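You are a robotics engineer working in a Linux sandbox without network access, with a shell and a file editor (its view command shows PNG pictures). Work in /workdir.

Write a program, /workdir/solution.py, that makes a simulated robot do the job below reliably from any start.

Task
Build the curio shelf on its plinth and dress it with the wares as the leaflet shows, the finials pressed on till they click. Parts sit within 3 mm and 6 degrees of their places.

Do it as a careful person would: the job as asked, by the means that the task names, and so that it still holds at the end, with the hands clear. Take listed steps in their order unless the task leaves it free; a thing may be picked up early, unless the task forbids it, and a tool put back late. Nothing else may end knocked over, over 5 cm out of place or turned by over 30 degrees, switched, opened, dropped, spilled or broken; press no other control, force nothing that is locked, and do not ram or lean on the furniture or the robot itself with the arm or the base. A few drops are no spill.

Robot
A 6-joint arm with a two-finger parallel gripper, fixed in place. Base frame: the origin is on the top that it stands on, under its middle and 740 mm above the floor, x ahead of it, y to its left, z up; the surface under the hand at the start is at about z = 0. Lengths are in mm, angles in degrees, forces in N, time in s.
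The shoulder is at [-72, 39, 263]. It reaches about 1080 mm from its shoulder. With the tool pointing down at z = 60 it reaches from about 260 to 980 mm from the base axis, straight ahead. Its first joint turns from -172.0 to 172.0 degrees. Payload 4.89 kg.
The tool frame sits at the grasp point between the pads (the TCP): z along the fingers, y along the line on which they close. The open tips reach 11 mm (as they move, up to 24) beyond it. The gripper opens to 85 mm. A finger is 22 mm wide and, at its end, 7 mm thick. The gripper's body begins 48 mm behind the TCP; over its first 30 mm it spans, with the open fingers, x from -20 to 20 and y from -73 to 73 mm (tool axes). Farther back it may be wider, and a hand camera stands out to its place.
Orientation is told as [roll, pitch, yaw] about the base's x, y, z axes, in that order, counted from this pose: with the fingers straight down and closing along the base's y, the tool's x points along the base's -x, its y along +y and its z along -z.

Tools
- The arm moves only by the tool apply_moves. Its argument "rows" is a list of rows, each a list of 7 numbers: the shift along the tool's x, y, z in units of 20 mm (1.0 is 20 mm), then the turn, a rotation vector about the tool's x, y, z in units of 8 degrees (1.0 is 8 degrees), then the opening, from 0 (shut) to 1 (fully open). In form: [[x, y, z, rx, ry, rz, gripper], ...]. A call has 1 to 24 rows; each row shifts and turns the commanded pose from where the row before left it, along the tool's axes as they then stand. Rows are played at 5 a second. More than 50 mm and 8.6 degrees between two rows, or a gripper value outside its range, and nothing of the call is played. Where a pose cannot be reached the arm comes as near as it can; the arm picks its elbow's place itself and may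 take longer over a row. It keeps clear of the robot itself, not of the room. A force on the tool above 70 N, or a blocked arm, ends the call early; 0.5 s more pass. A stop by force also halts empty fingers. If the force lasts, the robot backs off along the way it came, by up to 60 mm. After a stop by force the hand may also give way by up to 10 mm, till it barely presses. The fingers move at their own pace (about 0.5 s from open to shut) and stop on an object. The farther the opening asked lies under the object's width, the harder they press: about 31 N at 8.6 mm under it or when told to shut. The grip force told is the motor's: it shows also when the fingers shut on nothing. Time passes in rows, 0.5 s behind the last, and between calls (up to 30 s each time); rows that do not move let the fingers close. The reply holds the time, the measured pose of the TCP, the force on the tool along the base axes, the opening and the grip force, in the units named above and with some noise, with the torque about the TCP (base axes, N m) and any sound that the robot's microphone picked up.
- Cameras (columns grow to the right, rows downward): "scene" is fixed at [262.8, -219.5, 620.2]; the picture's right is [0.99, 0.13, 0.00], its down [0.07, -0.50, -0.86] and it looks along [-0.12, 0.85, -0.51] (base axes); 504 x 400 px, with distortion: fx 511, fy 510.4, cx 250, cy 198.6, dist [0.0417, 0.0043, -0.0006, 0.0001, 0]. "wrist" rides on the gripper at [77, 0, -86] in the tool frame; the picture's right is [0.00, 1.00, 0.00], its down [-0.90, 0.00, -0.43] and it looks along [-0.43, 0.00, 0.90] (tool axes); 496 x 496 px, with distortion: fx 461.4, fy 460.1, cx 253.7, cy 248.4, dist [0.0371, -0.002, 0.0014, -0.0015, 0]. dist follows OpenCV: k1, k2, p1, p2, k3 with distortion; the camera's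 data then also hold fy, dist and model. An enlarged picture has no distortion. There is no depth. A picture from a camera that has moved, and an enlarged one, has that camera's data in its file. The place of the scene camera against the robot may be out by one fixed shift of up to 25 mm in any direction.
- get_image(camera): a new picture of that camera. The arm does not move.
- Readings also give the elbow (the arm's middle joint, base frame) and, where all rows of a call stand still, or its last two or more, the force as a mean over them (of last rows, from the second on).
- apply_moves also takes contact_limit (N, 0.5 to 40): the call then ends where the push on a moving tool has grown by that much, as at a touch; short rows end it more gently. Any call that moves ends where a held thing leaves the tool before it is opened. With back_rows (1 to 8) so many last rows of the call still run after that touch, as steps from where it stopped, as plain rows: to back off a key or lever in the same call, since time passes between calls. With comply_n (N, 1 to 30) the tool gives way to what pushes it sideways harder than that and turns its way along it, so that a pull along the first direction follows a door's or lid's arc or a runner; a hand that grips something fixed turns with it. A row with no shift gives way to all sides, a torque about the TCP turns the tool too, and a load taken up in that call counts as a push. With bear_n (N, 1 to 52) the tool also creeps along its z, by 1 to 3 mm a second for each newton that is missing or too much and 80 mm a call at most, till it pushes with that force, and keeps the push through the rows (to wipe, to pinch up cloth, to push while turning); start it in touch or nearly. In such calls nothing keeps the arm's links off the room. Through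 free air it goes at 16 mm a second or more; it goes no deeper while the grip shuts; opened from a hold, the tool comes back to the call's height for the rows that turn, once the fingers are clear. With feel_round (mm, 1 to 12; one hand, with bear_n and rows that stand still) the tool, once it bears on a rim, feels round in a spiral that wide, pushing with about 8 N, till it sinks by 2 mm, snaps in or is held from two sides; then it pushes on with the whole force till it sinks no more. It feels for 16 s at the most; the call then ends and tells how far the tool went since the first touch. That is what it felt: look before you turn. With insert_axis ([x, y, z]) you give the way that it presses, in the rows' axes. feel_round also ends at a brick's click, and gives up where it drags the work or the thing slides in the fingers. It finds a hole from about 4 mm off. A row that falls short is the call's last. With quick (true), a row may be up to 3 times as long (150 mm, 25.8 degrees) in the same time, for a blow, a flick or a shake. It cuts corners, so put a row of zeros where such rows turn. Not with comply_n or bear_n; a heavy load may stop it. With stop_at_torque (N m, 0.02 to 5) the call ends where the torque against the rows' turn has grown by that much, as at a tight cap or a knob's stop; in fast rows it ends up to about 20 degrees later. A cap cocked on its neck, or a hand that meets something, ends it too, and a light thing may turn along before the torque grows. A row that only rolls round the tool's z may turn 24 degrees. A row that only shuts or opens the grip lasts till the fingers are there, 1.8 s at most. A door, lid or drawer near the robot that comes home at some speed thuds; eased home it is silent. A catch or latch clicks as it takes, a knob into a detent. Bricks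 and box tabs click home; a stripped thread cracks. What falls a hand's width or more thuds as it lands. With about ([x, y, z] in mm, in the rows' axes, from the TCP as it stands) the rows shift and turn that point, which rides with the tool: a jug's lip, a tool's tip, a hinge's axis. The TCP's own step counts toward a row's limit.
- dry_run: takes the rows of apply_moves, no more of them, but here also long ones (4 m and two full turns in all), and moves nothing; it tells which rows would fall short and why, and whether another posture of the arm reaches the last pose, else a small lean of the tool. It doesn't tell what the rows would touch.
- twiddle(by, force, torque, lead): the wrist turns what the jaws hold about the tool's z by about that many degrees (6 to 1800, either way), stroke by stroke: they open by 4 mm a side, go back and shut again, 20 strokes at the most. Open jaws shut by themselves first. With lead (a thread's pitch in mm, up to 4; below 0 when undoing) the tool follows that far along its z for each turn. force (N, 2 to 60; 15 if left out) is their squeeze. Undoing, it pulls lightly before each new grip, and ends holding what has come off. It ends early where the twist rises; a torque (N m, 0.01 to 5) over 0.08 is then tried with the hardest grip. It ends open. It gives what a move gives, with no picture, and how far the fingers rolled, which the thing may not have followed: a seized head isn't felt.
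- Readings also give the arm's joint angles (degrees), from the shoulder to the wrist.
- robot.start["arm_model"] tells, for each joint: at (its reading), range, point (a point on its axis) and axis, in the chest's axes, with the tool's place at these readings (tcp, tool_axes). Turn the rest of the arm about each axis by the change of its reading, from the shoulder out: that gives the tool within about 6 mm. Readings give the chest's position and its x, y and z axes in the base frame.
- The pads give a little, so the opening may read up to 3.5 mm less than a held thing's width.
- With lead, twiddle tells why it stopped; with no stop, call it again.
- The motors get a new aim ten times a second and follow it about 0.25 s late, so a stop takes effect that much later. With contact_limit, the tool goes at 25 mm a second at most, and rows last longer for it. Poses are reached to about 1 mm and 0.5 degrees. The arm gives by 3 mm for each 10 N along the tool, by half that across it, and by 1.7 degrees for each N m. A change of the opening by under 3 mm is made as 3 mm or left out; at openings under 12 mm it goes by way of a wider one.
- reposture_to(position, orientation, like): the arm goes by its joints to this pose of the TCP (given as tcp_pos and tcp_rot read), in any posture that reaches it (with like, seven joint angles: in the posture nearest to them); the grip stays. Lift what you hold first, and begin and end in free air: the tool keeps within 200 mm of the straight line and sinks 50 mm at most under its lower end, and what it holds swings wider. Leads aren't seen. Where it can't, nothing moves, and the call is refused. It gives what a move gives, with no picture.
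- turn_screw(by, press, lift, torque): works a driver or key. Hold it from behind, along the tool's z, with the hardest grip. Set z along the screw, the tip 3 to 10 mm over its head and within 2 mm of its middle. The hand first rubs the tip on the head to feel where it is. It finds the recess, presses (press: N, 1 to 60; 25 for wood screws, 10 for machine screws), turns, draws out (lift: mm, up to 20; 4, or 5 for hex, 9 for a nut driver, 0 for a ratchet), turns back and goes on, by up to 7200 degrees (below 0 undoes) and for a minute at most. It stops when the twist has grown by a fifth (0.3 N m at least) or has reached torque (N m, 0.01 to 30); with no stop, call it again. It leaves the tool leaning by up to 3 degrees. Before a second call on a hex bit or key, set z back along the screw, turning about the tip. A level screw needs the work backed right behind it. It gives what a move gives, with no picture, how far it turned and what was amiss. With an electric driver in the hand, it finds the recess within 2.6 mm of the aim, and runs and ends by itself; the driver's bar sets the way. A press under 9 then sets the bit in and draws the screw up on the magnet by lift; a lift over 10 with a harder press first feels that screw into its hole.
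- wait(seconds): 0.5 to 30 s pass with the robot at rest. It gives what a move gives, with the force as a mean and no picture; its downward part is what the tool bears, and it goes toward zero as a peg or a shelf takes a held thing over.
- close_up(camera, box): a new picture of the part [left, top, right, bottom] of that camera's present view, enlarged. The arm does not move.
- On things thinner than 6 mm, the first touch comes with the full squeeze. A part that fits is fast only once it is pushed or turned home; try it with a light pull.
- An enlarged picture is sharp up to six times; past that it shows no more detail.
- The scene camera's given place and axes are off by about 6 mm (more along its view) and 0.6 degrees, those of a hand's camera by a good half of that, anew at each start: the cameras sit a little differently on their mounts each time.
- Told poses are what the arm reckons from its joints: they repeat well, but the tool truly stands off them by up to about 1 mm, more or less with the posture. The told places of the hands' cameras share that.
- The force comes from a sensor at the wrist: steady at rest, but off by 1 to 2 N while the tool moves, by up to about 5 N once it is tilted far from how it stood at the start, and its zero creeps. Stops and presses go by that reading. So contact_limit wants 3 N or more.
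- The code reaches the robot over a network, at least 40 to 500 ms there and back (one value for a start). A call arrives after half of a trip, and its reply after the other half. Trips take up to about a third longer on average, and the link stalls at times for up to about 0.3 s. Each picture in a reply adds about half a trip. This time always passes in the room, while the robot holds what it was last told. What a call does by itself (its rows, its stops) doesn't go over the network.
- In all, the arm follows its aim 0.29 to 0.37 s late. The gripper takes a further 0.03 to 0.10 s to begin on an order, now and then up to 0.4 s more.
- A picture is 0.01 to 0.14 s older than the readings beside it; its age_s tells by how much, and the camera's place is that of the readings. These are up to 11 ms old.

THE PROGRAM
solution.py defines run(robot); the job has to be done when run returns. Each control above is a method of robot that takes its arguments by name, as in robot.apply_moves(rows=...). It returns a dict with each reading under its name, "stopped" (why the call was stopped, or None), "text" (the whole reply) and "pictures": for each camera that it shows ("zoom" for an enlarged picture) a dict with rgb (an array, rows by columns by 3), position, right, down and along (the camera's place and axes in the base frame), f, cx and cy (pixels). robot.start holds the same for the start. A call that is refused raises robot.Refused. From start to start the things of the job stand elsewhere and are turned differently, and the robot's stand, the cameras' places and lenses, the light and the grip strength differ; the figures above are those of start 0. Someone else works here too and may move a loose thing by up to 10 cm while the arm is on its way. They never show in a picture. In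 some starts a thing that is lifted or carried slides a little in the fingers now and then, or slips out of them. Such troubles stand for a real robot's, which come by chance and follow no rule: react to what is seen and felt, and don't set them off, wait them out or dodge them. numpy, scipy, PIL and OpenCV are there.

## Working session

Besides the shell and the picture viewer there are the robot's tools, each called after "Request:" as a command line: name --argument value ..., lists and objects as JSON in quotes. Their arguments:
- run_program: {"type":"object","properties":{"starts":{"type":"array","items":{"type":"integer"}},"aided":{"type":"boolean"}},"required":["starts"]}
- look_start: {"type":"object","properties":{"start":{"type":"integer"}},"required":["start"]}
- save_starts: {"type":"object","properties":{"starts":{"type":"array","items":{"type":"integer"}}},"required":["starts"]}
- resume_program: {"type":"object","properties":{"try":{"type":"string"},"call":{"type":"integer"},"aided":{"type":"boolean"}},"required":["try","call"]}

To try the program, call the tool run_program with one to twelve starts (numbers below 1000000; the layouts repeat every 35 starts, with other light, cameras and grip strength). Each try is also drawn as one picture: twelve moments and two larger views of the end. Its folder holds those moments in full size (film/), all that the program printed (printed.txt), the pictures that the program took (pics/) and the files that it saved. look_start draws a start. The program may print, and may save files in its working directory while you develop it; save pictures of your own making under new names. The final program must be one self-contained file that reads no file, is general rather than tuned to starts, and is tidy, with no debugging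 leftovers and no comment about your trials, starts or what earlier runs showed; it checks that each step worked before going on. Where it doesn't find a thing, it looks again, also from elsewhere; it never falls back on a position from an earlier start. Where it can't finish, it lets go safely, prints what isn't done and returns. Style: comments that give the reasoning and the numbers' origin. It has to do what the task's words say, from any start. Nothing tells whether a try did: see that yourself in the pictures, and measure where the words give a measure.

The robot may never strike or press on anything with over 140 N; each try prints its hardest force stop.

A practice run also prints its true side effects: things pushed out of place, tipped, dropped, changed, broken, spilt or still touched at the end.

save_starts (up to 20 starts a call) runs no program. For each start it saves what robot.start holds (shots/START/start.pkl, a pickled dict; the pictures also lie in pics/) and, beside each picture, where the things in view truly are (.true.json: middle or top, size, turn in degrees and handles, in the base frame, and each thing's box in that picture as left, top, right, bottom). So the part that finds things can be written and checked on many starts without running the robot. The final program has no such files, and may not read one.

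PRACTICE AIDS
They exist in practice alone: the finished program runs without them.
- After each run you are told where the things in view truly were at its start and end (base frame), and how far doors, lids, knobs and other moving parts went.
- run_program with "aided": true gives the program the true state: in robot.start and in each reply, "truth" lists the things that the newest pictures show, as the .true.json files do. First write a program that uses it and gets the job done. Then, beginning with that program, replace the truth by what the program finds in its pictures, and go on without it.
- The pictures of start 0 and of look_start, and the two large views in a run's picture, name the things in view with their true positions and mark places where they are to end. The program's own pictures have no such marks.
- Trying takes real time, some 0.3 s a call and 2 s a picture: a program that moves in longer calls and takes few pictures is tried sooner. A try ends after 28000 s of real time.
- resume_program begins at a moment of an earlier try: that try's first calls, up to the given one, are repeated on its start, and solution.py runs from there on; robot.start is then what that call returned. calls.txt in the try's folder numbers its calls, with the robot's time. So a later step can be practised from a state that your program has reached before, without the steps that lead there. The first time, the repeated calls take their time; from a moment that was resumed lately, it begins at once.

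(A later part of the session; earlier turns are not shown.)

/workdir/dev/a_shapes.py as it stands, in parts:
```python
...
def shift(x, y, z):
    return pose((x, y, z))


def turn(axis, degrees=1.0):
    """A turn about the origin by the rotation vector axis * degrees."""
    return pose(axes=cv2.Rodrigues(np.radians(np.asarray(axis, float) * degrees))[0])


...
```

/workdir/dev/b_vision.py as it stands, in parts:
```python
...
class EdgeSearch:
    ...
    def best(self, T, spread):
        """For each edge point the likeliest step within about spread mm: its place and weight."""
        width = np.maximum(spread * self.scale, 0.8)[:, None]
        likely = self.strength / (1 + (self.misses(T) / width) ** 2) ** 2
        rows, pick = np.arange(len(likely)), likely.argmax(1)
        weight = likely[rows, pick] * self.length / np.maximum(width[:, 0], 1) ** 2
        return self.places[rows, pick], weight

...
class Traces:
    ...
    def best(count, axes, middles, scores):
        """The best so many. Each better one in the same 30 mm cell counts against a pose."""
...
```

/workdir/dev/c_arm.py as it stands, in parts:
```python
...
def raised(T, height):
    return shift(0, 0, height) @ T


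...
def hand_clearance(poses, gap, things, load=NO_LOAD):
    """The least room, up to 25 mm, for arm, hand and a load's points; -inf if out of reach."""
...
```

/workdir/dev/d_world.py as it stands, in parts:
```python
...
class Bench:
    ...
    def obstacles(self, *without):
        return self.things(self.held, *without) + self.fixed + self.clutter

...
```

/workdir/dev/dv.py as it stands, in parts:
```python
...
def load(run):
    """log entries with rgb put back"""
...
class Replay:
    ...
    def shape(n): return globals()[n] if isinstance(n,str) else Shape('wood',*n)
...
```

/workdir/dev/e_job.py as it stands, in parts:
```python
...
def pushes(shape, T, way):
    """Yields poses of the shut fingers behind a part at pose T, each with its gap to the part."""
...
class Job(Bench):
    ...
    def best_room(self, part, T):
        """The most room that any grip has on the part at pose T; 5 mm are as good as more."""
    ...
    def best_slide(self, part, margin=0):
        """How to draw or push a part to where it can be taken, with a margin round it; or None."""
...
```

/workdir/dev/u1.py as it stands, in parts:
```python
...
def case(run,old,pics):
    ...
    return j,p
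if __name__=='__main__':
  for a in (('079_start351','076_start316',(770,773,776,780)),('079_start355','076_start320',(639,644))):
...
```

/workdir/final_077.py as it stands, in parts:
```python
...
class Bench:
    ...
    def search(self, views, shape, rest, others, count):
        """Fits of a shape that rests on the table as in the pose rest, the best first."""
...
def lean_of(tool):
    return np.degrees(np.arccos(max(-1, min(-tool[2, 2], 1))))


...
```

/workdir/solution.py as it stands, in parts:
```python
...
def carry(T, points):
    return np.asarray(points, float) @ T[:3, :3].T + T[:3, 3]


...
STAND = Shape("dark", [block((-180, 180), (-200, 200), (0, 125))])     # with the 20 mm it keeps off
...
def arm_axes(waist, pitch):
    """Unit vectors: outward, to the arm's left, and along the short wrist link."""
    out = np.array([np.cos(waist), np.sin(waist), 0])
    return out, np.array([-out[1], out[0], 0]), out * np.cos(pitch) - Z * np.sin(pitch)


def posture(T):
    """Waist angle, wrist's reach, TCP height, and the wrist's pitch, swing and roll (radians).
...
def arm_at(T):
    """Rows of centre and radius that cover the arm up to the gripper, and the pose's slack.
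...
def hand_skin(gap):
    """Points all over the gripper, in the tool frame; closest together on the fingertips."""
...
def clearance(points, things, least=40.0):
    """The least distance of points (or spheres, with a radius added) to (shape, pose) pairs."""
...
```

Request:
run_program --starts '[351]' --aided true

```text
start 351: the program ran to its end; ended at 99 s after 695 calls; force stops 0; side effects: none; picture: runs/081_start351/film.png
truly, at the start (base frame, mm): shelf plinth middle [64.0, -612.0, 11.0], turned 173.0 degrees; medium upright middle [416.0, -305.0, 48.0], turned -103.0 degrees; medium upright middle [402.0, -368.0, 48.0], turned -103.0 degrees; tallest upright middle [430.0, -243.0, 73.0], turned -103.0 degrees; short upright middle [395.0, -399.0, 38.0], turned -103.0 degrees; tall upright middle [423.0, -274.0, 63.0], turned -103.0 degrees; short upright middle [409.0, -336.0, 38.0], turned -103.0 degrees; long shelf board middle [383.0, -828.0, 5.0], turned -86.0 degrees; short shelf board middle [518.0, -882.0, 5.0], turned -32.0 degrees; top shelf board middle [417.0, -596.0, 9.0], turned -97.0 degrees; show cup middle [251.0, -465.0, 14.0], turned -96.0 degrees; show cup middle [269.0, -363.0, 14.0], turned 163.0 degrees; show cup middle [34.0, -464.0, 14.0], turned -30.0 degrees; bud vase middle [303.0, -248.0, 40.0], turned 119.0 degrees; show teapot middle [231.0, -784.0, 25.0], turned 157.0 degrees; show teapot lid middle [307.0, -695.0, 14.0], turned 132.0 degrees
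truly, at the end (base frame, mm): shelf plinth middle [64.0, -612.0, 11.0], turned 173.0 degrees; medium upright middle [402.0, -368.0, 48.0], turned -103.0 degrees; short upright middle [395.0, -399.0, 38.0], turned -103.0 degrees; short upright middle [409.0, -336.0, 38.0], turned -103.0 degrees; long shelf board middle [383.0, -828.0, 5.0], turned -86.0 degrees; short shelf board middle [518.0, -882.0, 5.0], turned -32.0 degrees; top shelf board middle [417.0, -596.0, 9.0], turned -97.0 degrees; show cup middle [251.0, -465.0, 14.0], turned -96.0 degrees; show cup middle [269.0, -363.0, 14.0], turned 163.0 degrees; show cup middle [34.0, -464.0, 14.0], turned -30.0 degrees; bud vase middle [303.0, -248.0, 40.0], turned 119.0 degrees; show teapot middle [231.0, -784.0, 25.0], turned 157.0 degrees; show teapot lid middle [307.0, -695.0, 14.0], turned 132.0 degrees; brass finial middle [52.0, -846.0, 8.0], turned -105.0 degrees; brass finial middle [220.0, -946.0, 8.0], turned 168.0 degrees
None
192 692 242
```

```bash
cd /workdir/dev; cp ../final_077.py ../solution.py; export OMP_NUM_THREADS=1; cat > u4.py <<'EOF'
from dv import *
import re,collections
R=pickle.load(open('../runs/081_start351/probe.pkl','rb'))
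def verdict(n,t):
    m=re.search(r'fall short: row ([\d, ]+)',t)
    if not m: return 'ok'
    rows=[int(x) for x in m.group(1).replace(',',' ').split()]
    return ('okend' if n not in rows else 'none' if 'no clear posture' in t else 'other')
def terms(T):
    waist,_,_,pitch,swing,roll=posture(T); out,left,link=arm_axes(waist,pitch); sp,sl=arm_at(T)
    if sp is None: return None
    S=[(STAND,np.eye(4))]
    return sl,clearance(carry(T,hand_skin(31)),S,99),clearance(sp[17:],S,99)
if __name__=='__main__':
  k=0
  for psi in range(-100,41,20):
    print(psi,end=': ')
    for lean in (0,20,35,45,55,65):
        s=''
        for roll in range(4):
            T,n,t=R[k]; k+=1; v=verdict(n,t); q=terms(T); mine=q is not None and q[0]>3 and q[1]>2 and q[2]>10
            c={'ok':'o','okend':'e','none':'x','other':'p'}[v]; s+=c.upper() if mine else c
        print(lean,s,end='  ')
    print()
  C=collections.Counter()
  for T,n,t in R[192:]:
    v=verdict(n,t); q=terms(T); mine=q is not None and q[0]>3 and q[1]>2 and q[2]>10; C[mine,v]+=1
    if mine and v in('none','other'): print(T[:2,3].round(),np.degrees(posture(T)[[0,3,4,5]]).round(),'lean',round(lean_of(T)),np.round(q),v,re.search(r'short by [^;]*',t).group(0))
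  print(C)
  print(next(t for T,n,t in R if verdict(n,t)=='other'))
EOF
python3 u4.py
```

```text
-100: 0 xxxx  20 xxxx  35 xxxx  45 xxxx  55 xxxx  65 PPpP  
-80: 0 xxxx  20 xxxx  35 xxxx  45 xxxx  55 PPPP  65 OOoO  
-60: 0 xxxx  20 xxxx  35 xxxx  45 OOOO  55 OOOO  65 OOOO  
-40: 0 xxxx  20 xxxx  35 OOOO  45 OOOO  55 oOOO  65 oOOO  
-20: 0 xxxx  20 xxxx  35 XxXo  45 XxXO  55 xxXO  65 pxpx  
0: 0 xxxx  20 xxxx  35 xxxx  45 xxxx  55 xxxx  65 xxxx  
20: 0 xxxx  20 xxxx  35 xxxx  45 xxxx  55 xxxx  65 xxxx  
40: 0 xxxx  20 xxxx  35 xxxx  45 xxxx  55 xxxx  65 xxxx  
[ -10. -382.] [-109.   28.  109.  -32.] lean 33 [ 8. 99. 99.] other short by 170.0 mm and 0.0 degrees
[ 140. -278.] [-85.  -0. 108. -90.] lean 18 [19.  5. 27.] none short by 29.0 mm and 0.0 degrees
[ 231. -353.] [-107.   10.   57.   72.] lean 35 [ 7. 81. 59.] none short by 53.0 mm and 0.0 degrees
[ 113. -285.] [-99.  -0.  99. -92.] lean 9 [ 6. 14. 40.] none short by 14.0 mm and 0.0 degrees
[ -69. -351.] [-111.   -2.  122.  -94.] lean 32 [ 3. 92. 47.] none short by 106.0 mm and 0.0 degrees
[  92. -245.] [-95.  22. 110. 140.] lean 29 [28.  9. 48.] none short by 24.0 mm and 0.0 degrees
[  15. -391.] [-114.   47.   94.   -4.] lean 47 [18. 99. 99.] other short by 37.0 mm and 8.0 degrees
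[-118. -295.] [-164.   44.   65. -156.] lean 49 [ 6.  5. 10.] other short by 99.0 mm and 18.0 degrees
[ 234. -371.] [-108.    9.   53. -104.] lean 38 [ 9. 94. 48.] none short by 80.0 mm and 0.0 degrees
[ 244. -365.] [-110.   18.   47.   64.] lean 46 [ 8. 93. 39.] none short by 95.0 mm and 0.0 degrees
Counter({(True, 'ok'): 320, (np.False_, 'ok'): 95, (np.False_, 'none'): 63, (np.False_, 'other'): 12, (np.True_, 'none'): 7, (True, 'other'): 3})
would fall short: row 4, 5, 6, 7 (row 4: the arm would meet the robot's body; short by 33.0 mm and 8.0 degrees; another posture of the arm reaches the last pose)
```

```bash
cd /workdir/dev; export OMP_NUM_THREADS=1; cat > u5.py <<'EOF'
from u1 import *
import collections
def scan(j,p):
    ob=j.obstacles(p); skin=carry(p.pose,p.shape.skin); mid=carry(p.pose,p.shape.middle)
    for a in range(-180,180,30):
        way=carry(turn(Z,a),X); best=[]
        free=next((L for L in (25,45,70,100,140) if all(clearance(skin+s,ob)>5 for s in np.linspace(0,L*way,10)) and j.best_room(p,shift(*L*way)@p.pose)==5),None)
        if free is None: print(a,'never free'); continue
        for T,slack in pushes(p.shape,p.pose,way):
            poses=[T,raised(T,30)]; sl=min(arm_at(U)[1] for U in poses)
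            if sl>0: best.append((round(min(sl,hand_clearance(poses,0,ob))),round(sl),np.degrees(posture(T)[3:]).round().tolist(),slack))
        print(a,free,sorted(best)[::-1][:3])
for a in (('079_start351','076_start316',(770,773,776,780)),('079_start355','076_start320',(639,644)))[int(sys.argv[1]):][:1]:
    j,p=case(*a); scan(j,p)
    if '351' in a[0]:
        t=time.time(); s=j.best_slide(p,40); print(s and s.args[2],time.time()-t)
print(np.abs(hand_skin(0)[:,1]).max(),[ (z,np.abs(hand_skin(0)[(hand_skin(0)[:,2]<z)&(hand_skin(0)[:,2]>=z-15),1]).max().round()) for z in range(25,-80,-15)])
EOF
(python3 u5.py 0 > u5a.txt &  python3 u5.py 1 > u5b.txt; wait); cat u5a.txt u5b.txt; grep -n "def finger_solids" -A22 b_vision.py a_shapes.py | cut -d- -f3-
```

```text
079_start351 [ -10.71 -263.66    8.87] [ -14.35 -255.41    7.52] -2.272846729191102 0.9911118918975356
-180 25 [(25, 28, [31.0, 125.0, 137.0], 16), (25, 27, [31.0, 125.0, 137.0], 16), (15, 15, [22.0, 120.0, 129.0], 20)]
-150 25 [(11, 11, [36.0, 119.0, 146.0], 20), (11, 11, [36.0, 119.0, 146.0], 20), (11, 11, [36.0, 119.0, -34.0], 20)]
-120 25 [(-4, 25, [21.0, 131.0, 121.0], 20), (-4, 25, [21.0, 131.0, 121.0], 20), (-4, 3, [21.0, 131.0, -59.0], 20)]
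-90 25 [(11, 11, [28.0, 127.0, 131.0], 16), (10, 11, [28.0, 127.0, 131.0], 20), (6, 6, [28.0, 127.0, -49.0], 20)]
-60 25 []
-30 25 [(6, 10, [15.0, 133.0, 112.0], 16), (6, 6, [15.0, 133.0, -68.0], 16), (6, 6, [15.0, 133.0, -68.0], 16)]
0 25 []
30 25 [(18, 19, [3.0, 135.0, 95.0], 20), (18, 19, [3.0, 135.0, 95.0], 20), (18, 19, [3.0, 135.0, -85.0], 20)]
60 never free
90 never free
120 never free
150 25 [(25, 32, [23.0, 130.0, 124.0], 16), (25, 32, [23.0, 130.0, 123.0], 12), (23, 23, [14.0, 123.0, 115.0], 20)]
None 0.5845117568969727
70.0 [(25, np.float64(14.0)), (10, np.float64(14.0)), (-5, np.float64(33.0)), (-20, np.float64(41.0)), (-35, np.float64(51.0)), (-50, np.float64(59.0)), (-65, np.float64(70.0))]
079_start355 [ 989.41 -205.12    7.17] [ 989.54 -200.95    7.46] 111.57189651220808 1.0
-180 never free
-150 70 [(-15, 27, [-15.0, 71.0, 128.0], 8), (-15, 27, [-15.0, 71.0, -52.0], 8), (-16, 24, [-15.0, 71.0, 128.0], 12)]
-120 45 [(-15, 1, [-1.0, 54.0, -88.0], 8), (-15, 0, [-1.0, 54.0, 92.0], 12), (-15, 0, [-1.0, 54.0, 92.0], 12)]
-90 never free
-60 never free
-30 never free
0 never free
30 never free
60 never free
90 never free
120 never free
150 never free
70.0 [(25, np.float64(14.0)), (10, np.float64(14.0)), (-5, np.float64(33.0)), (-20, np.float64(41.0)), (-35, np.float64(51.0)), (-50, np.float64(59.0)), (-65, np.float64(70.0))]
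b_vision.py:19:def finger_solids(gap):
    """Pad, its backing and the links of either finger, in the tool frame."""
    tip, y = finger_reach(gap), gap / 2
    one = [block((-11, 11), (y, y + 7.5), (tip - 38, tip)),
           block((-8, 8), (y + 7, y + 14), (tip - 42, tip - 6)),
           np.vstack([block((-20, 20), (y - 1, y + 30), (tip - 38, tip - 55)),
                      block((-20, 20), (5, 70), (-80,))])]
    return one + [solid * (1, -1, 1) for solid in one]


class View:
    """A hand camera picture without distortion, with the colours of the kit marked in it."""

    def __init__(self, picture, gap, optics):
        self.optics = optics
        f = picture["f"]
        self.K = np.array([[f, 0, picture["cx"]], [0, picture.get("fy", f), picture["cy"]],
                           [0, 0, 1]])
        u, _, vt = np.linalg.svd(np.array([picture[k] for k in ("right", "down", "along")]).T)
        self.told = pose(picture["position"], u @ vt)
        self.tool = self.told @ inverse(MOUNT)
        rgb = np.asarray(picture["rgb"], np.float32)
        self.size = rgb.shape[1::-1]
```

```bash
cd /workdir/dev; export OMP_NUM_THREADS=1; cat > u6.py <<'EOF'
from u4 import *
D=[]
for T,n,t in R:
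    v=verdict(n,t); q=terms(T)
    if q is not None and q[0]>3 and q[1]>2 and q[2]>10 and np.degrees(posture(T)[0])>-106: D.append((T,v in('ok','okend'),q))
print(len(D),sum(not d[1] for d in D),[np.round(d[2]).tolist() for d in D if not d[1]])
S=[(STAND,np.eye(4))]; out=[]
bad=np.array([not d[1] for d in D])
for y in (0,20,35,50,70):
  for z in (0,-20,-40,-60,-80,-100,-120,-150):
    c=np.array([clearance(carry(T,[(0,y,z),(0,-y,z)]),S,300) for T,_,_ in D])
    for k in (0,1,2):
        r=np.sort(c[bad])[-1-k]; out.append((int((c[~bad]<=r).sum()),k,y,z,round(r,1)))
for k in (0,1,2): print([o for o in sorted(out) if o[1]==k][:6])
EOF
python3 u6.py
```

```text
347 8 [[12.0, 2.0, 37.0], [12.0, 2.0, 37.0], [9.0, 8.0, 27.0], [29.0, 8.0, 27.0], [21.0, 12.0, 14.0], [19.0, 5.0, 27.0], [6.0, 14.0, 40.0], [28.0, 9.0, 48.0]]
[(5, 0, 70, -40, np.float64(16.8)), (6, 0, 50, -60, np.float64(36.8)), (8, 0, 50, -40, np.float64(35.7)), (8, 0, 70, -20, np.float64(15.5)), (9, 0, 35, -80, np.float64(53.7)), (9, 0, 50, -80, np.float64(44.4))]
[(2, 1, 70, -20, np.float64(9.2)), (3, 1, 70, -80, np.float64(16.6)), (3, 1, 70, -60, np.float64(16.2)), (4, 1, 35, -60, np.float64(46.1)), (4, 1, 50, -80, np.float64(36.5)), (4, 1, 50, -40, np.float64(29.2))]
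[(1, 2, 70, -40, np.float64(7.6)), (1, 2, 70, 0, np.float64(1.6)), (2, 2, 70, -60, np.float64(10.5)), (2, 2, 70, -20, np.float64(8.2)), (3, 2, 50, -60, np.float64(29.3)), (3, 2, 50, -20, np.float64(21.6))]
```

```bash
cd /workdir/dev; wc -l *.py | tail -60 | head -5; wc -l a_shapes.py b_vision.py c_arm.py d_world.py e_job.py; cat c_arm.py
```

```text
     6 t63.py
    19 t64.py
     8 t65.py
    19 t66.py
     6 t67.py
   389 a_shapes.py
   590 b_vision.py
   275 c_arm.py
   583 d_world.py
   905 e_job.py
  2742 total
# ------------------------------------------------------------------------------------------------
# The arm: reach, clearance, routes and moves
# ------------------------------------------------------------------------------------------------

# Link sizes as robot.start["arm_model"] gives them.
WAIST = np.array([60.0, 0, 263])        # on the first joint's axis, at the shoulder's height
UPPER_ARM, FOREARM, WRIST_LINK, SIDE_STEP, HAND = 425, 392, 100, 134, 242
FULL_STRETCH = 811                      # shoulder to the forearm's end with the elbow bent by 14
POST = np.array([-82, -142, 598])       # the top of a post on the robot's stand
STAND = Shape("dark", [block((-180, 180), (-200, 200), (0, 125))])     # with the 20 mm it keeps off
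FULL_GAP = 85
NO_LOAD = np.zeros((0, 3))


def hand_pose(position, yaw, lean=0.0):
    """Fingers down, the camera facing along yaw. A lean below 0 tips the fingers that way too."""
    return pose(position) @ turn(Z, yaw) @ turn(Y, lean) @ pose(axes=np.diag([-1.0, 1, -1]))


def raised(T, height):
    return shift(0, 0, height) @ T


def arm_axes(waist, pitch):
    """Unit vectors: outward, to the arm's left, and along the short wrist link."""
    out = np.array([np.cos(waist), np.sin(waist), 0])
    return out, np.array([-out[1], out[0], 0]), out * np.cos(pitch) - Z * np.sin(pitch)


def posture(T):
    """Waist angle, wrist's reach, TCP height, and the wrist's pitch, swing and roll (radians).

    Blending these gives moves that swing round the robot and never overwind the last joint.
    """
    x, z = T[:3, 0], T[:3, 2]
    wrist = T[:3, 3] - HAND * z - WAIST
    waist = np.arctan2(wrist[1], wrist[0]) - np.arcsin(min(1, SIDE_STEP / np.hypot(*wrist[:2])))
    out, left, _ = arm_axes(waist, 0)
    link = unit(cross(z, left))
    return np.array([waist, wrist @ out, T[2, 3], np.arctan2(-link[2], link @ out),
                     np.arccos(z @ left), np.arctan2(cross(x, link) @ z, -link @ x)])


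def from_posture(u):
    """The pose for a posture, drawn in as far as the arm's length demands."""
    waist, reach, height, pitch, swing, roll = u
    out, left, link = arm_axes(waist, pitch)
    z = left * np.cos(swing) + cross(left, link) * np.sin(swing)
    x = -link * np.cos(roll) - cross(z, link) * np.sin(roll)
    rise = height - HAND * z[2] - WRIST_LINK * link[2] - WAIST[2]
    reach = min(reach, np.sqrt(max(FULL_STRETCH ** 2 - rise ** 2, 0)) + WRIST_LINK * link @ out)
    position = WAIST + reach * out + SIDE_STEP * left + HAND * z
    return pose((*position[:2], height), np.column_stack([x, cross(z, x), z]))


def arm_at(T):
    """Rows of centre and radius that cover the arm up to the gripper, and the pose's slack.

    The slack tells how far, in mm or degrees, T lies within the nearest of the arm's limits.
    """
    waist, _, _, pitch, swing, roll = posture(T)
    out, left, link = arm_axes(waist, pitch)
    wrist = T[:3, 3] - HAND * T[:3, 2]
    end = wrist - WRIST_LINK * link - SIDE_STEP * left
    stretch = np.linalg.norm(end - WAIST)
    slack = min(stretch - 165, FULL_STRETCH + 1 - stretch, (end - WAIST) @ out - 60,
                168 - abs(np.degrees(roll)), 72 - abs(np.degrees(swing) - 90))
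    if slack < -3:
        return None, slack
    lift = np.arctan2(end[2] - WAIST[2], (end - WAIST) @ out) + np.arccos(
        (stretch ** 2 + UPPER_ARM ** 2 - FOREARM ** 2) / (2 * stretch * UPPER_ARM))
    elbow = WAIST + UPPER_ARM * (out * np.cos(lift) + Z * np.sin(lift))
    upper_arm = np.linspace(WAIST, elbow, 8) + 138 * left
    forearm = np.linspace(elbow, end, 12) + 7 * left
    # The arm refuses to bring its forearm nearer to the post, or its hand nearer to the post or
    # to its own links, than dry runs tell here.
    post = np.linspace(POST * (1, 1, 0), POST, 16)
    hand = carry(T, [(0, 0, 0), (0, 0, -HAND), (0, 0, -120), (80, 0, -100)])
    slack = min(slack, cdist(forearm, post).min() - 102, cdist(hand, post).min() - 105,
                cdist(hand, upper_arm).min() - 150, cdist(hand, forearm).min() - 85)
    corner = end + SIDE_STEP * left
    links = [(upper_arm[3:], 65), (forearm, 52),
             (np.linspace(end - 20 * left, corner, 5), 50),
             (np.linspace(corner - 25 * link, wrist, 4), 50),
             (np.linspace(wrist - 25 * T[:3, 2], wrist + 110 * T[:3, 2], 5), 47)]
    return np.vstack([np.column_stack([centres, np.full(len(centres), radius)])
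                      for centres, radius in links]), slack


@functools.cache
def hand_skin(gap):
    """Points all over the gripper, in the tool frame; closest together on the fingertips."""
    rest = [block((-20, 20), (-38, 38), (-48, -80)), turned((38, -76), (38, -140)),
            block((60, 102), (-17, 17), (-77, -128)),       # the camera,
            block((30, 70), (-17, 17), (-100, -135)),       # its bracket
            block((-57, -35), (-17, 17), (-82, -135))]      # and the gripper's plug
    solids = finger_solids(gap) + rest
    return np.vstack([surface_points(s, 4 if s[:, 2].max() > 0 else 9) for s in solids])


def box_distances(points, shape, T):
    """Points in the frame of a shape at pose T, and how far at least they are from it."""
    local = T[:3, :3].T @ (points.T - T[:3, 3:])
    return local.T, np.maximum(shape.low[:, None] - local, local - shape.high[:, None]).max(0)


def clearance(points, things, least=40.0):
    """The least distance of points (or spheres, with a radius added) to (shape, pose) pairs."""
    radii = points[:, 3] if points.shape[1] > 3 else np.zeros(len(points))
    for shape, T in things:
        local, distances = box_distances(points[:, :3], shape, T)
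        near = distances < radii + least
        if near.any():
            least = min(least, (-shape.depth(local[near]) - radii[near]).min())
    return least


def hand_clearance(poses, gap, things, load=NO_LOAD):
    """The least room, up to 25 mm, for arm, hand and a load's points; -inf if out of reach."""
    spheres, slacks = zip(*map(arm_at, poses))
    if min(slacks) < -2.5:
        return -np.inf
    # The room runs out steadily past a limit, so that an arm that has strayed there finds back.
    # The arm's outline is known less well than the hand's, so it keeps 8 mm more.
    least = clearance(np.vstack(spheres) + (0, 0, 0, 8), things, 25 + 10 * min(0, *slacks))
    skin, poses = np.vstack([hand_skin(round(gap)), load]), np.array(poses)
    # Only what comes near a ball round the skin needs the test point by point.
    for piece in (skin[skin[:, 2] > -45], skin[skin[:, 2] <= -45]):
        middle = (piece.min(0) + piece.max(0)) / 2
        radius, middles = cdist([middle], piece).max(), (poses @ (*middle, 1))[:, :3]
        for thing in things:
            near = poses[box_distances(middles, *thing)[1] < radius + least]
            if len(near):
                least = clearance(np.vstack([carry(T, piece) for T in near]), [thing], least)
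    return least


def line(A, B, step, turn_step=7.0):
    """Poses from A (left out) straight to B, at most step mm and turn_step degrees apart."""
    change = difference(A, B)
    count = int(max(np.linalg.norm(change[:3]) / step, np.linalg.norm(change[3:]) / turn_step)) + 1
    return [nudged(A, change * (i + 1) / count) for i in range(count)]


def sweep(A, B, step):
    """Like line, but blending the postures."""
    a, b = posture(A), posture(B)
    count = 1
    while True:
        poses = [from_posture(u) for u in np.linspace(a, b, count + 1)]
        changes = np.array([difference(P, Q) for P, Q in zip(poses, poses[1:])])
        excess = max(np.linalg.norm(changes[:, :3], axis=1).max() / step,
                     np.linalg.norm(changes[:, 3:], axis=1).max() / 8.2)
        if excess <= 1:
            return poses[1:]
        count = int(count * excess) + 1


def ways_up(T):
    """Ways to rise from T, for each mm of height: plumb, along the fingers, outward and inward."""
    out = unit((T[:3, 3] - WAIST) * (1, 1, 0))
    return Z, -T[:3, 2] / max(-T[2, 2], 0.5), Z + 0.6 * out, Z - 0.6 * out


def routes(start, goal, room, room_aloft):
    """Yields the upper corners of clear ways up from start, across and down, plainest first.

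    room tells the least room along a list of poses. Each way is as low as leaves 18 mm across.
    """
    ends = start, goal

    @functools.cache
    def top(end, *rise):
        return from_posture(posture(shift(*rise) @ ends[end]))

    @functools.cache
    def leads_up(end, *rise):
        return room(line(ends[end], top(end, *rise), 12)) > min(room([ends[end]]), 7) - 1

    @functools.cache
    def leads_across(a, b):
        return room_aloft(sweep(top(*a), top(*b), 14)) > 18

    for choice in sorted(itertools.product(range(4), repeat=2), key=sum):
        for height in min(start[2, 3], goal[2, 3]) + np.arange(0, 450, 25):
            a, b = ((end, *max(0, height - T[2, 3]) * ways_up(T)[choice[end]])
                    for end, T in enumerate(ends))
            if leads_across(a, a) and leads_across(b, b):
                if not (leads_up(*a) and leads_up(*b)):
                    break
                if leads_across(a, b):
                    yield top(*a), top(*b)
                    break


class Arm:
    """Moves the hand and takes pictures. aim is the commanded pose, tool the measured one."""

    def __init__(self, robot):
        self.robot, self.optics = robot, Optics()
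        self.opening, self.offset, self.clicks = FULL_GAP, np.zeros(3), 0
        self.note(robot.start)
        # The TCP readings and the hand camera's told place differ by a small fixed shift.
        self.offset = self.look().tool[:3, 3] - self.tool[:3, 3]
        self.note(robot.start)
        self.aim = self.tool

    def note(self, reply):
        roll, pitch, yaw = reply["tcp_rot"]
        self.tool = (pose(reply["tcp_pos"] + self.offset) @ turn(Z, yaw) @ turn(Y, pitch)
                     @ turn(X, roll) @ hand_pose((0, 0, 0), 0))
        self.gap, self.text = reply["finger_gap"], reply["text"]
        self.force = np.array(reply.get("mean force", reply["ft_force"]))
        self.clicks += "snap" in str(reply.get("heard"))

    def rows(self, poses):
        changes = [difference(A, B) for A, B in zip([self.aim] + poses, poses)]
        return [[*map(float, c / (20, 20, 20, 8, 8, 8)), float(self.opening / FULL_GAP)]
                for c in changes]

    def reaches(self, poses):
        """Whether the arm can go straight from one of these poses to the next, by a dry run."""
        try:
            return "fall short" not in self.robot.dry_run(rows=self.rows(poses))["text"]
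        except self.robot.Refused:      # too long to be tried at once; the move itself will tell
            return True

    def play(self, poses, **options):
        """Goes through the poses, a row each. Returns why it stopped short, or None."""
        for first in range(0, len(poses), 24):
            chunk = poses[first:first + 24]
            try:
                reply = self.robot.apply_moves(rows=self.rows(chunk), **options)
            except self.robot.Refused as refusal:
                return str(refusal)
            self.note(reply)
            stop = reply["stopped"] or ("out of reach" if "out of reach" in self.text else None)
            self.aim = self.tool if stop else chunk[-1]
            if stop:
                return stop
        # Rows are relative, so small errors in the aim would add up. In free air the hand rests
        # within 0.7 mm of the true aim: move the reckoning halfway there.
        if np.linalg.norm(self.force) < 3:
            self.aim = nudged(self.aim, 0.5 * difference(self.aim, self.tool))
        return None

    def set_fingers(self, opening):
        self.opening = float(np.clip(opening, 0, FULL_GAP))
        return self.play([self.aim] * 3)

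    def look(self, shape=None, T=None):
        """A hand camera picture; enlarged round a shape at pose T, if that is small in it."""
        reply = None
        if shape is not None:
            local = carry(inverse(self.tool @ MOUNT) @ T, shape.corners)
            pixels = local[:, :2] / np.maximum(local[:, 2:], 20) * FOCAL + PICTURE / 2
            low, high = np.clip([pixels.min(0), pixels.max(0)], 0, PICTURE)
            # Keep 15 mm of the surroundings in the picture; past 4 times there is no more to gain.
            margin = 15 * FOCAL / max(local[:, 2].mean(), 20)
            half = max((high - low).max() / 2 + margin, PICTURE / 8)
            if half < 0.42 * PICTURE:
                x, y = np.clip((low + high) / 2, half, PICTURE - half)
                box = [int(v) for v in (x - half, y - half, x + half, y + half)]
                reply = self.robot.close_up(camera="wrist", box=box)["pictures"]["zoom"]
        if reply is None:
            reply = self.robot.get_image(camera="wrist")["pictures"]["wrist"]
        return View(reply, self.gap, self.optics)


def look_pose(point, yaw, distance, lean=0.0):
    """The hand's pose that has point in the middle of the picture, at that distance."""
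    T = hand_pose((0, 0, 0), yaw, lean)
    return pose(point - carry(T @ MOUNT, distance * Z)) @ T
```

```bash
cd /workdir/dev; cat u1.py; cat u5.py; grep -n "def " e_job.py d_world.py
```

```text
from dv import *
import json,glob
def pic(run,n):
    f=glob.glob(f'/workdir/runs/{run}/pics/{n}_*.png')[0]; d=json.load(open(f[:-4]+'.json')); d['rgb']=cv2.imread(f)[...,::-1].copy(); return d
def snap_before(run,name):
    S=pickle.load(open(rundir(run)+'/snaps.pkl','rb'))
    return max(i for i,s in enumerate(S) if not next(p for p in s['parts'] if p['name']==name)['done'] and s['held'] is None)
def case(run,old,pics):
    j=job_at(old,snap_before(old,'right finial')); op=j.arm.optics; op.mount_error=Optics().mount_error
    V=[View(pic(run,n),85,op) for n in pics]
    A=np.zeros((3,3)); b=np.zeros(3)
    for n in pics:
        d=pic(run,n); im=d['rgb'].astype(float); m=(im[...,2]<0.35*im[...,0])&(im[...,0]>60); ys,xs=np.nonzero(m)
        r=unit(np.array(d['along'])+(xs.mean()-d['cx'])/d['f']*np.array(d['right'])+(ys.mean()-d['cy'])/d['f']*np.array(d['down']))
        P=np.eye(3)-np.outer(r,r); A+=P; b+=P@d['position']
    c=np.linalg.solve(A+np.diag([0,0,5.]),b+(0,0,37.5))
    R=resting(FINIAL,Y,90)
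    F=max((fit(V[:1],FINIAL,T,on_level(T),[],8) for T in [pose((*c[:2],7.5))@turn(Z,a)@pose(-carry(R,FINIAL.middle))@R for a in range(0,360,20)]),key=merit)
    print(run,c,carry(F.pose,FINIAL.middle),heading(F.pose[:3,2]),merit(F))
    p=j.parts[14]; p.pose=F.pose; p.refound=True
    return j,p
if __name__=='__main__':
  for a in (('079_start351','076_start316',(770,773,776,780)),('079_start355','076_start320',(639,644))):
    j,p=case(*a); pickle.dump(p.pose,open(a[0]+'.pkl','wb'))
    print('plinth',j.plinth.pose[:3,3],'leaflet',j.leaflet.pose[:3,3],heading(j.leaflet.pose[:3,0]),'outline',j.outline.round().tolist())
    t=time.time(); print('best room',j.best_room(p,p.pose)); s=j.next_step(p); print(s and (s.func.__name__,s.args[-1]),time.time()-t)
    G=list(grips(p.shape,p.pose)); 
    for g in G:
        tool=p.pose@g.hold; r=j.grip_room(p,g,p.pose)
        if r>-5 and g.cost<15: print(' ',g.cost,g.width,g.gap,np.degrees(posture(tool)[[0,3,4,5]]).round(),'room %.1f'%r,'slack %.1f'%arm_at(tool)[1],j.grip_has_ways(p,g,p.pose) if r>2 else '')
from u1 import *
import collections
def scan(j,p):
    ob=j.obstacles(p); skin=carry(p.pose,p.shape.skin); mid=carry(p.pose,p.shape.middle)
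    for a in range(-180,180,30):
        way=carry(turn(Z,a),X); best=[]
        free=next((L for L in (25,45,70,100,140) if all(clearance(skin+s,ob)>5 for s in np.linspace(0,L*way,10)) and j.best_room(p,shift(*L*way)@p.pose)==5),None)
        if free is None: print(a,'never free'); continue
        for T,slack in pushes(p.shape,p.pose,way):
            poses=[T,raised(T,30)]; sl=min(arm_at(U)[1] for U in poses)
            if sl>0: best.append((round(min(sl,hand_clearance(poses,0,ob))),round(sl),np.degrees(posture(T)[3:]).round().tolist(),slack))
        print(a,free,sorted(best)[::-1][:3])
for a in (('079_start351','076_start316',(770,773,776,780)),('079_start355','076_start320',(639,644)))[int(sys.argv[1]):][:1]:
    j,p=case(*a); scan(j,p)
    if '351' in a[0]:
        t=time.time(); s=j.best_slide(p,40); print(s and s.args[2],time.time()-t)
print(np.abs(hand_skin(0)[:,1]).max(),[ (z,np.abs(hand_skin(0)[(hand_skin(0)[:,2]<z)&(hand_skin(0)[:,2]>=z-15),1]).max().round()) for z in range(25,-80,-15)])
e_job.py:13:def pinches(shape, T):
e_job.py:46:def squared(shape, T, tool):
e_job.py:54:def grips(shape, T):
e_job.py:83:def upper_face(T):
e_job.py:88:def face_normal(shape, T):
e_job.py:94:def toppled(shape, T):
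e_job.py:102:def fingertips_at(point, yaw, lean):
e_job.py:107:def touches(shape, T):
e_job.py:118:def pushes(shape, T, way):
e_job.py:138:def lean_of(tool):
e_job.py:142:def awkwardness(tool):
e_job.py:147:def drawn_back(tool, shape, T):
e_job.py:153:def entry_depth(shape):
e_job.py:169:    def __init__(self, arm):
e_job.py:178:    def grip_room(self, part, grip, T):
e_job.py:193:    def grip_has_ways(self, part, grip, T):
e_job.py:200:    def best_move(self, part, start, goals, steepest=55, accept=lambda goal: True):
e_job.py:210:        def drawback(g, p):
e_job.py:217:        def has_ways(g, p):
e_job.py:238:    def move_home(self, part, start):
e_job.py:243:    def parking(self, part, rest):
e_job.py:252:    def move_aside(self, part, start, turns=1):
e_job.py:268:        def leads_on(goal):
e_job.py:283:    def imagining(self, placed=(), gone=()):
e_job.py:296:    def ahead_of(self, part):
e_job.py:299:    def best_room(self, part, T):
e_job.py:310:    def best_slide(self, part, margin=0):
e_job.py:316:        def has_room(poses):
e_job.py:319:        def has_path(T, by):
e_job.py:324:        def has_failed(kind, way):
e_job.py:328:        def frees(by):
e_job.py:362:    def blockers(self, part):
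e_job.py:374:    def intruders(self, part, margin):
e_job.py:380:    def clear_away(self, parts):
e_job.py:389:    def next_check(self):
e_job.py:399:    def next_step(self, part):
e_job.py:425:    def refit(self, part, view, shaded=False):
e_job.py:436:    def confirm(self, part, shaded=False):
e_job.py:442:    def see_held(self, view):
e_job.py:463:    def see_shelf(self, view):
e_job.py:476:    def seat(self, part, view=None):
e_job.py:497:    def measure_sway(self):
e_job.py:507:    def check_again(self, ware):
e_job.py:520:    def look_round(self, part):
e_job.py:538:    def take(self, part, grip):
e_job.py:568:    def reach_for(self, part, tool, by):
e_job.py:581:    def push(self, part, tool, by, goal):
e_job.py:590:    def draw(self, part, tool, by):
e_job.py:607:    def line_up(self, locate, height):
e_job.py:628:    def feel_down(self, tool, seated):
e_job.py:652:    def lower(self, locate):
e_job.py:666:    def press(self, part, offset):
e_job.py:697:    def let_go(self):
e_job.py:704:    def put_home(self, part, goal):
e_job.py:734:    def sits_well(self, part):
e_job.py:746:    def finish(self, part):
e_job.py:758:    def put_aside(self, part, goal):
e_job.py:778:    def put_down(self):
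e_job.py:797:    def back_off(self):
e_job.py:804:    def bring(self, part, grip, goal, put):
e_job.py:809:    def advance(self, part):
e_job.py:834:    def work_on(self, part, finished, attempts):
e_job.py:851:    def needs_help(self, part):
e_job.py:855:    def inspect_shelf(self):
e_job.py:866:    def build(self):
e_job.py:882:    def withdraw(self):
e_job.py:895:def run(robot):
d_world.py:16:    def __init__(self, name, shape, x=0, z=0):
d_world.py:24:    def lose(self):
d_world.py:28:    def least_merit(self):
d_world.py:37:def leaflet_steps():
d_world.py:63:def merit(found):
d_world.py:68:def distinct(shape, poses):
d_world.py:75:def both_ways(shape, T):
d_world.py:81:def faces(T, point):
d_world.py:86:def rival_poses(shape, T):
d_world.py:98:    def __init__(self, taken, height):
d_world.py:105:    def depth(self, points):
d_world.py:111:    def level(cls, views, images, z):
d_world.py:116:    def table_outline(cls, views):
d_world.py:125:    def mapped(cls, views, known, outline):
d_world.py:140:def walls(outline):
d_world.py:157:    def __init__(self, arm):
d_world.py:172:    def point(self, radius, z=0, turned=0):
d_world.py:176:    def things(self, *without):
d_world.py:182:    def obstacles(self, *without):
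d_world.py:185:    def loose(self):
d_world.py:192:    def hand(self):
d_world.py:198:    def room(self, poses):
d_world.py:203:    def sight(self, part, T, tool):
d_world.py:210:    def clear_routes(self, start, goal, gap, load, obstacles):
d_world.py:215:        def room(poses):
d_world.py:218:        def room_aloft(poses):
d_world.py:224:    def has_way(self, T, gap, load, obstacles):
d_world.py:229:    def way_to(self, goal, then=()):
d_world.py:241:    def follow(self, path, **options):
d_world.py:257:    def move(self, goal, step, **options):
d_world.py:261:    def travel(self, goal, then=()):
d_world.py:268:    def face(self, point, distance, yaws=(0, 35, -35, 70, -70, 110, -110, 150, -150),
d_world.py:284:    def sweep_views(self, offsets, rings):
d_world.py:299:    def first_sweep(self):
d_world.py:302:    def second_sweep(self):
d_world.py:305:    def search(self, views, shape, rest, others, count):
d_world.py:320:    def inspect(self, part, T):
d_world.py:328:    def find(self, part, views):
d_world.py:338:    def look_from_sides(self, point, distance, *enlarged):
d_world.py:344:    def can_rest(self, shape, T, others):
d_world.py:359:    def search_anyhow(self, views, shape, centre, radius, hints, others):
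d_world.py:383:    def pick_out(self, part, views, spot, others):
d_world.py:405:    def upset(self, parts, views):
d_world.py:407:        def has_moved(p):
d_world.py:418:    def woodwork(self):
d_world.py:423:    def move_shelf(self, T):
d_world.py:429:    def find_shelf(self):
d_world.py:444:    def stand(self, part, view=None):
d_world.py:454:    def find_near(self, part, spot):
d_world.py:478:    def find_again(self, part):
d_world.py:491:    def find_fixtures(self, views):
d_world.py:512:    def find_parts(self, views):
d_world.py:519:    def survey(self):
d_world.py:546:    def study_plinth(self):
d_world.py:557:        def plate(U):
d_world.py:567:    def free_spots(self, part):
```

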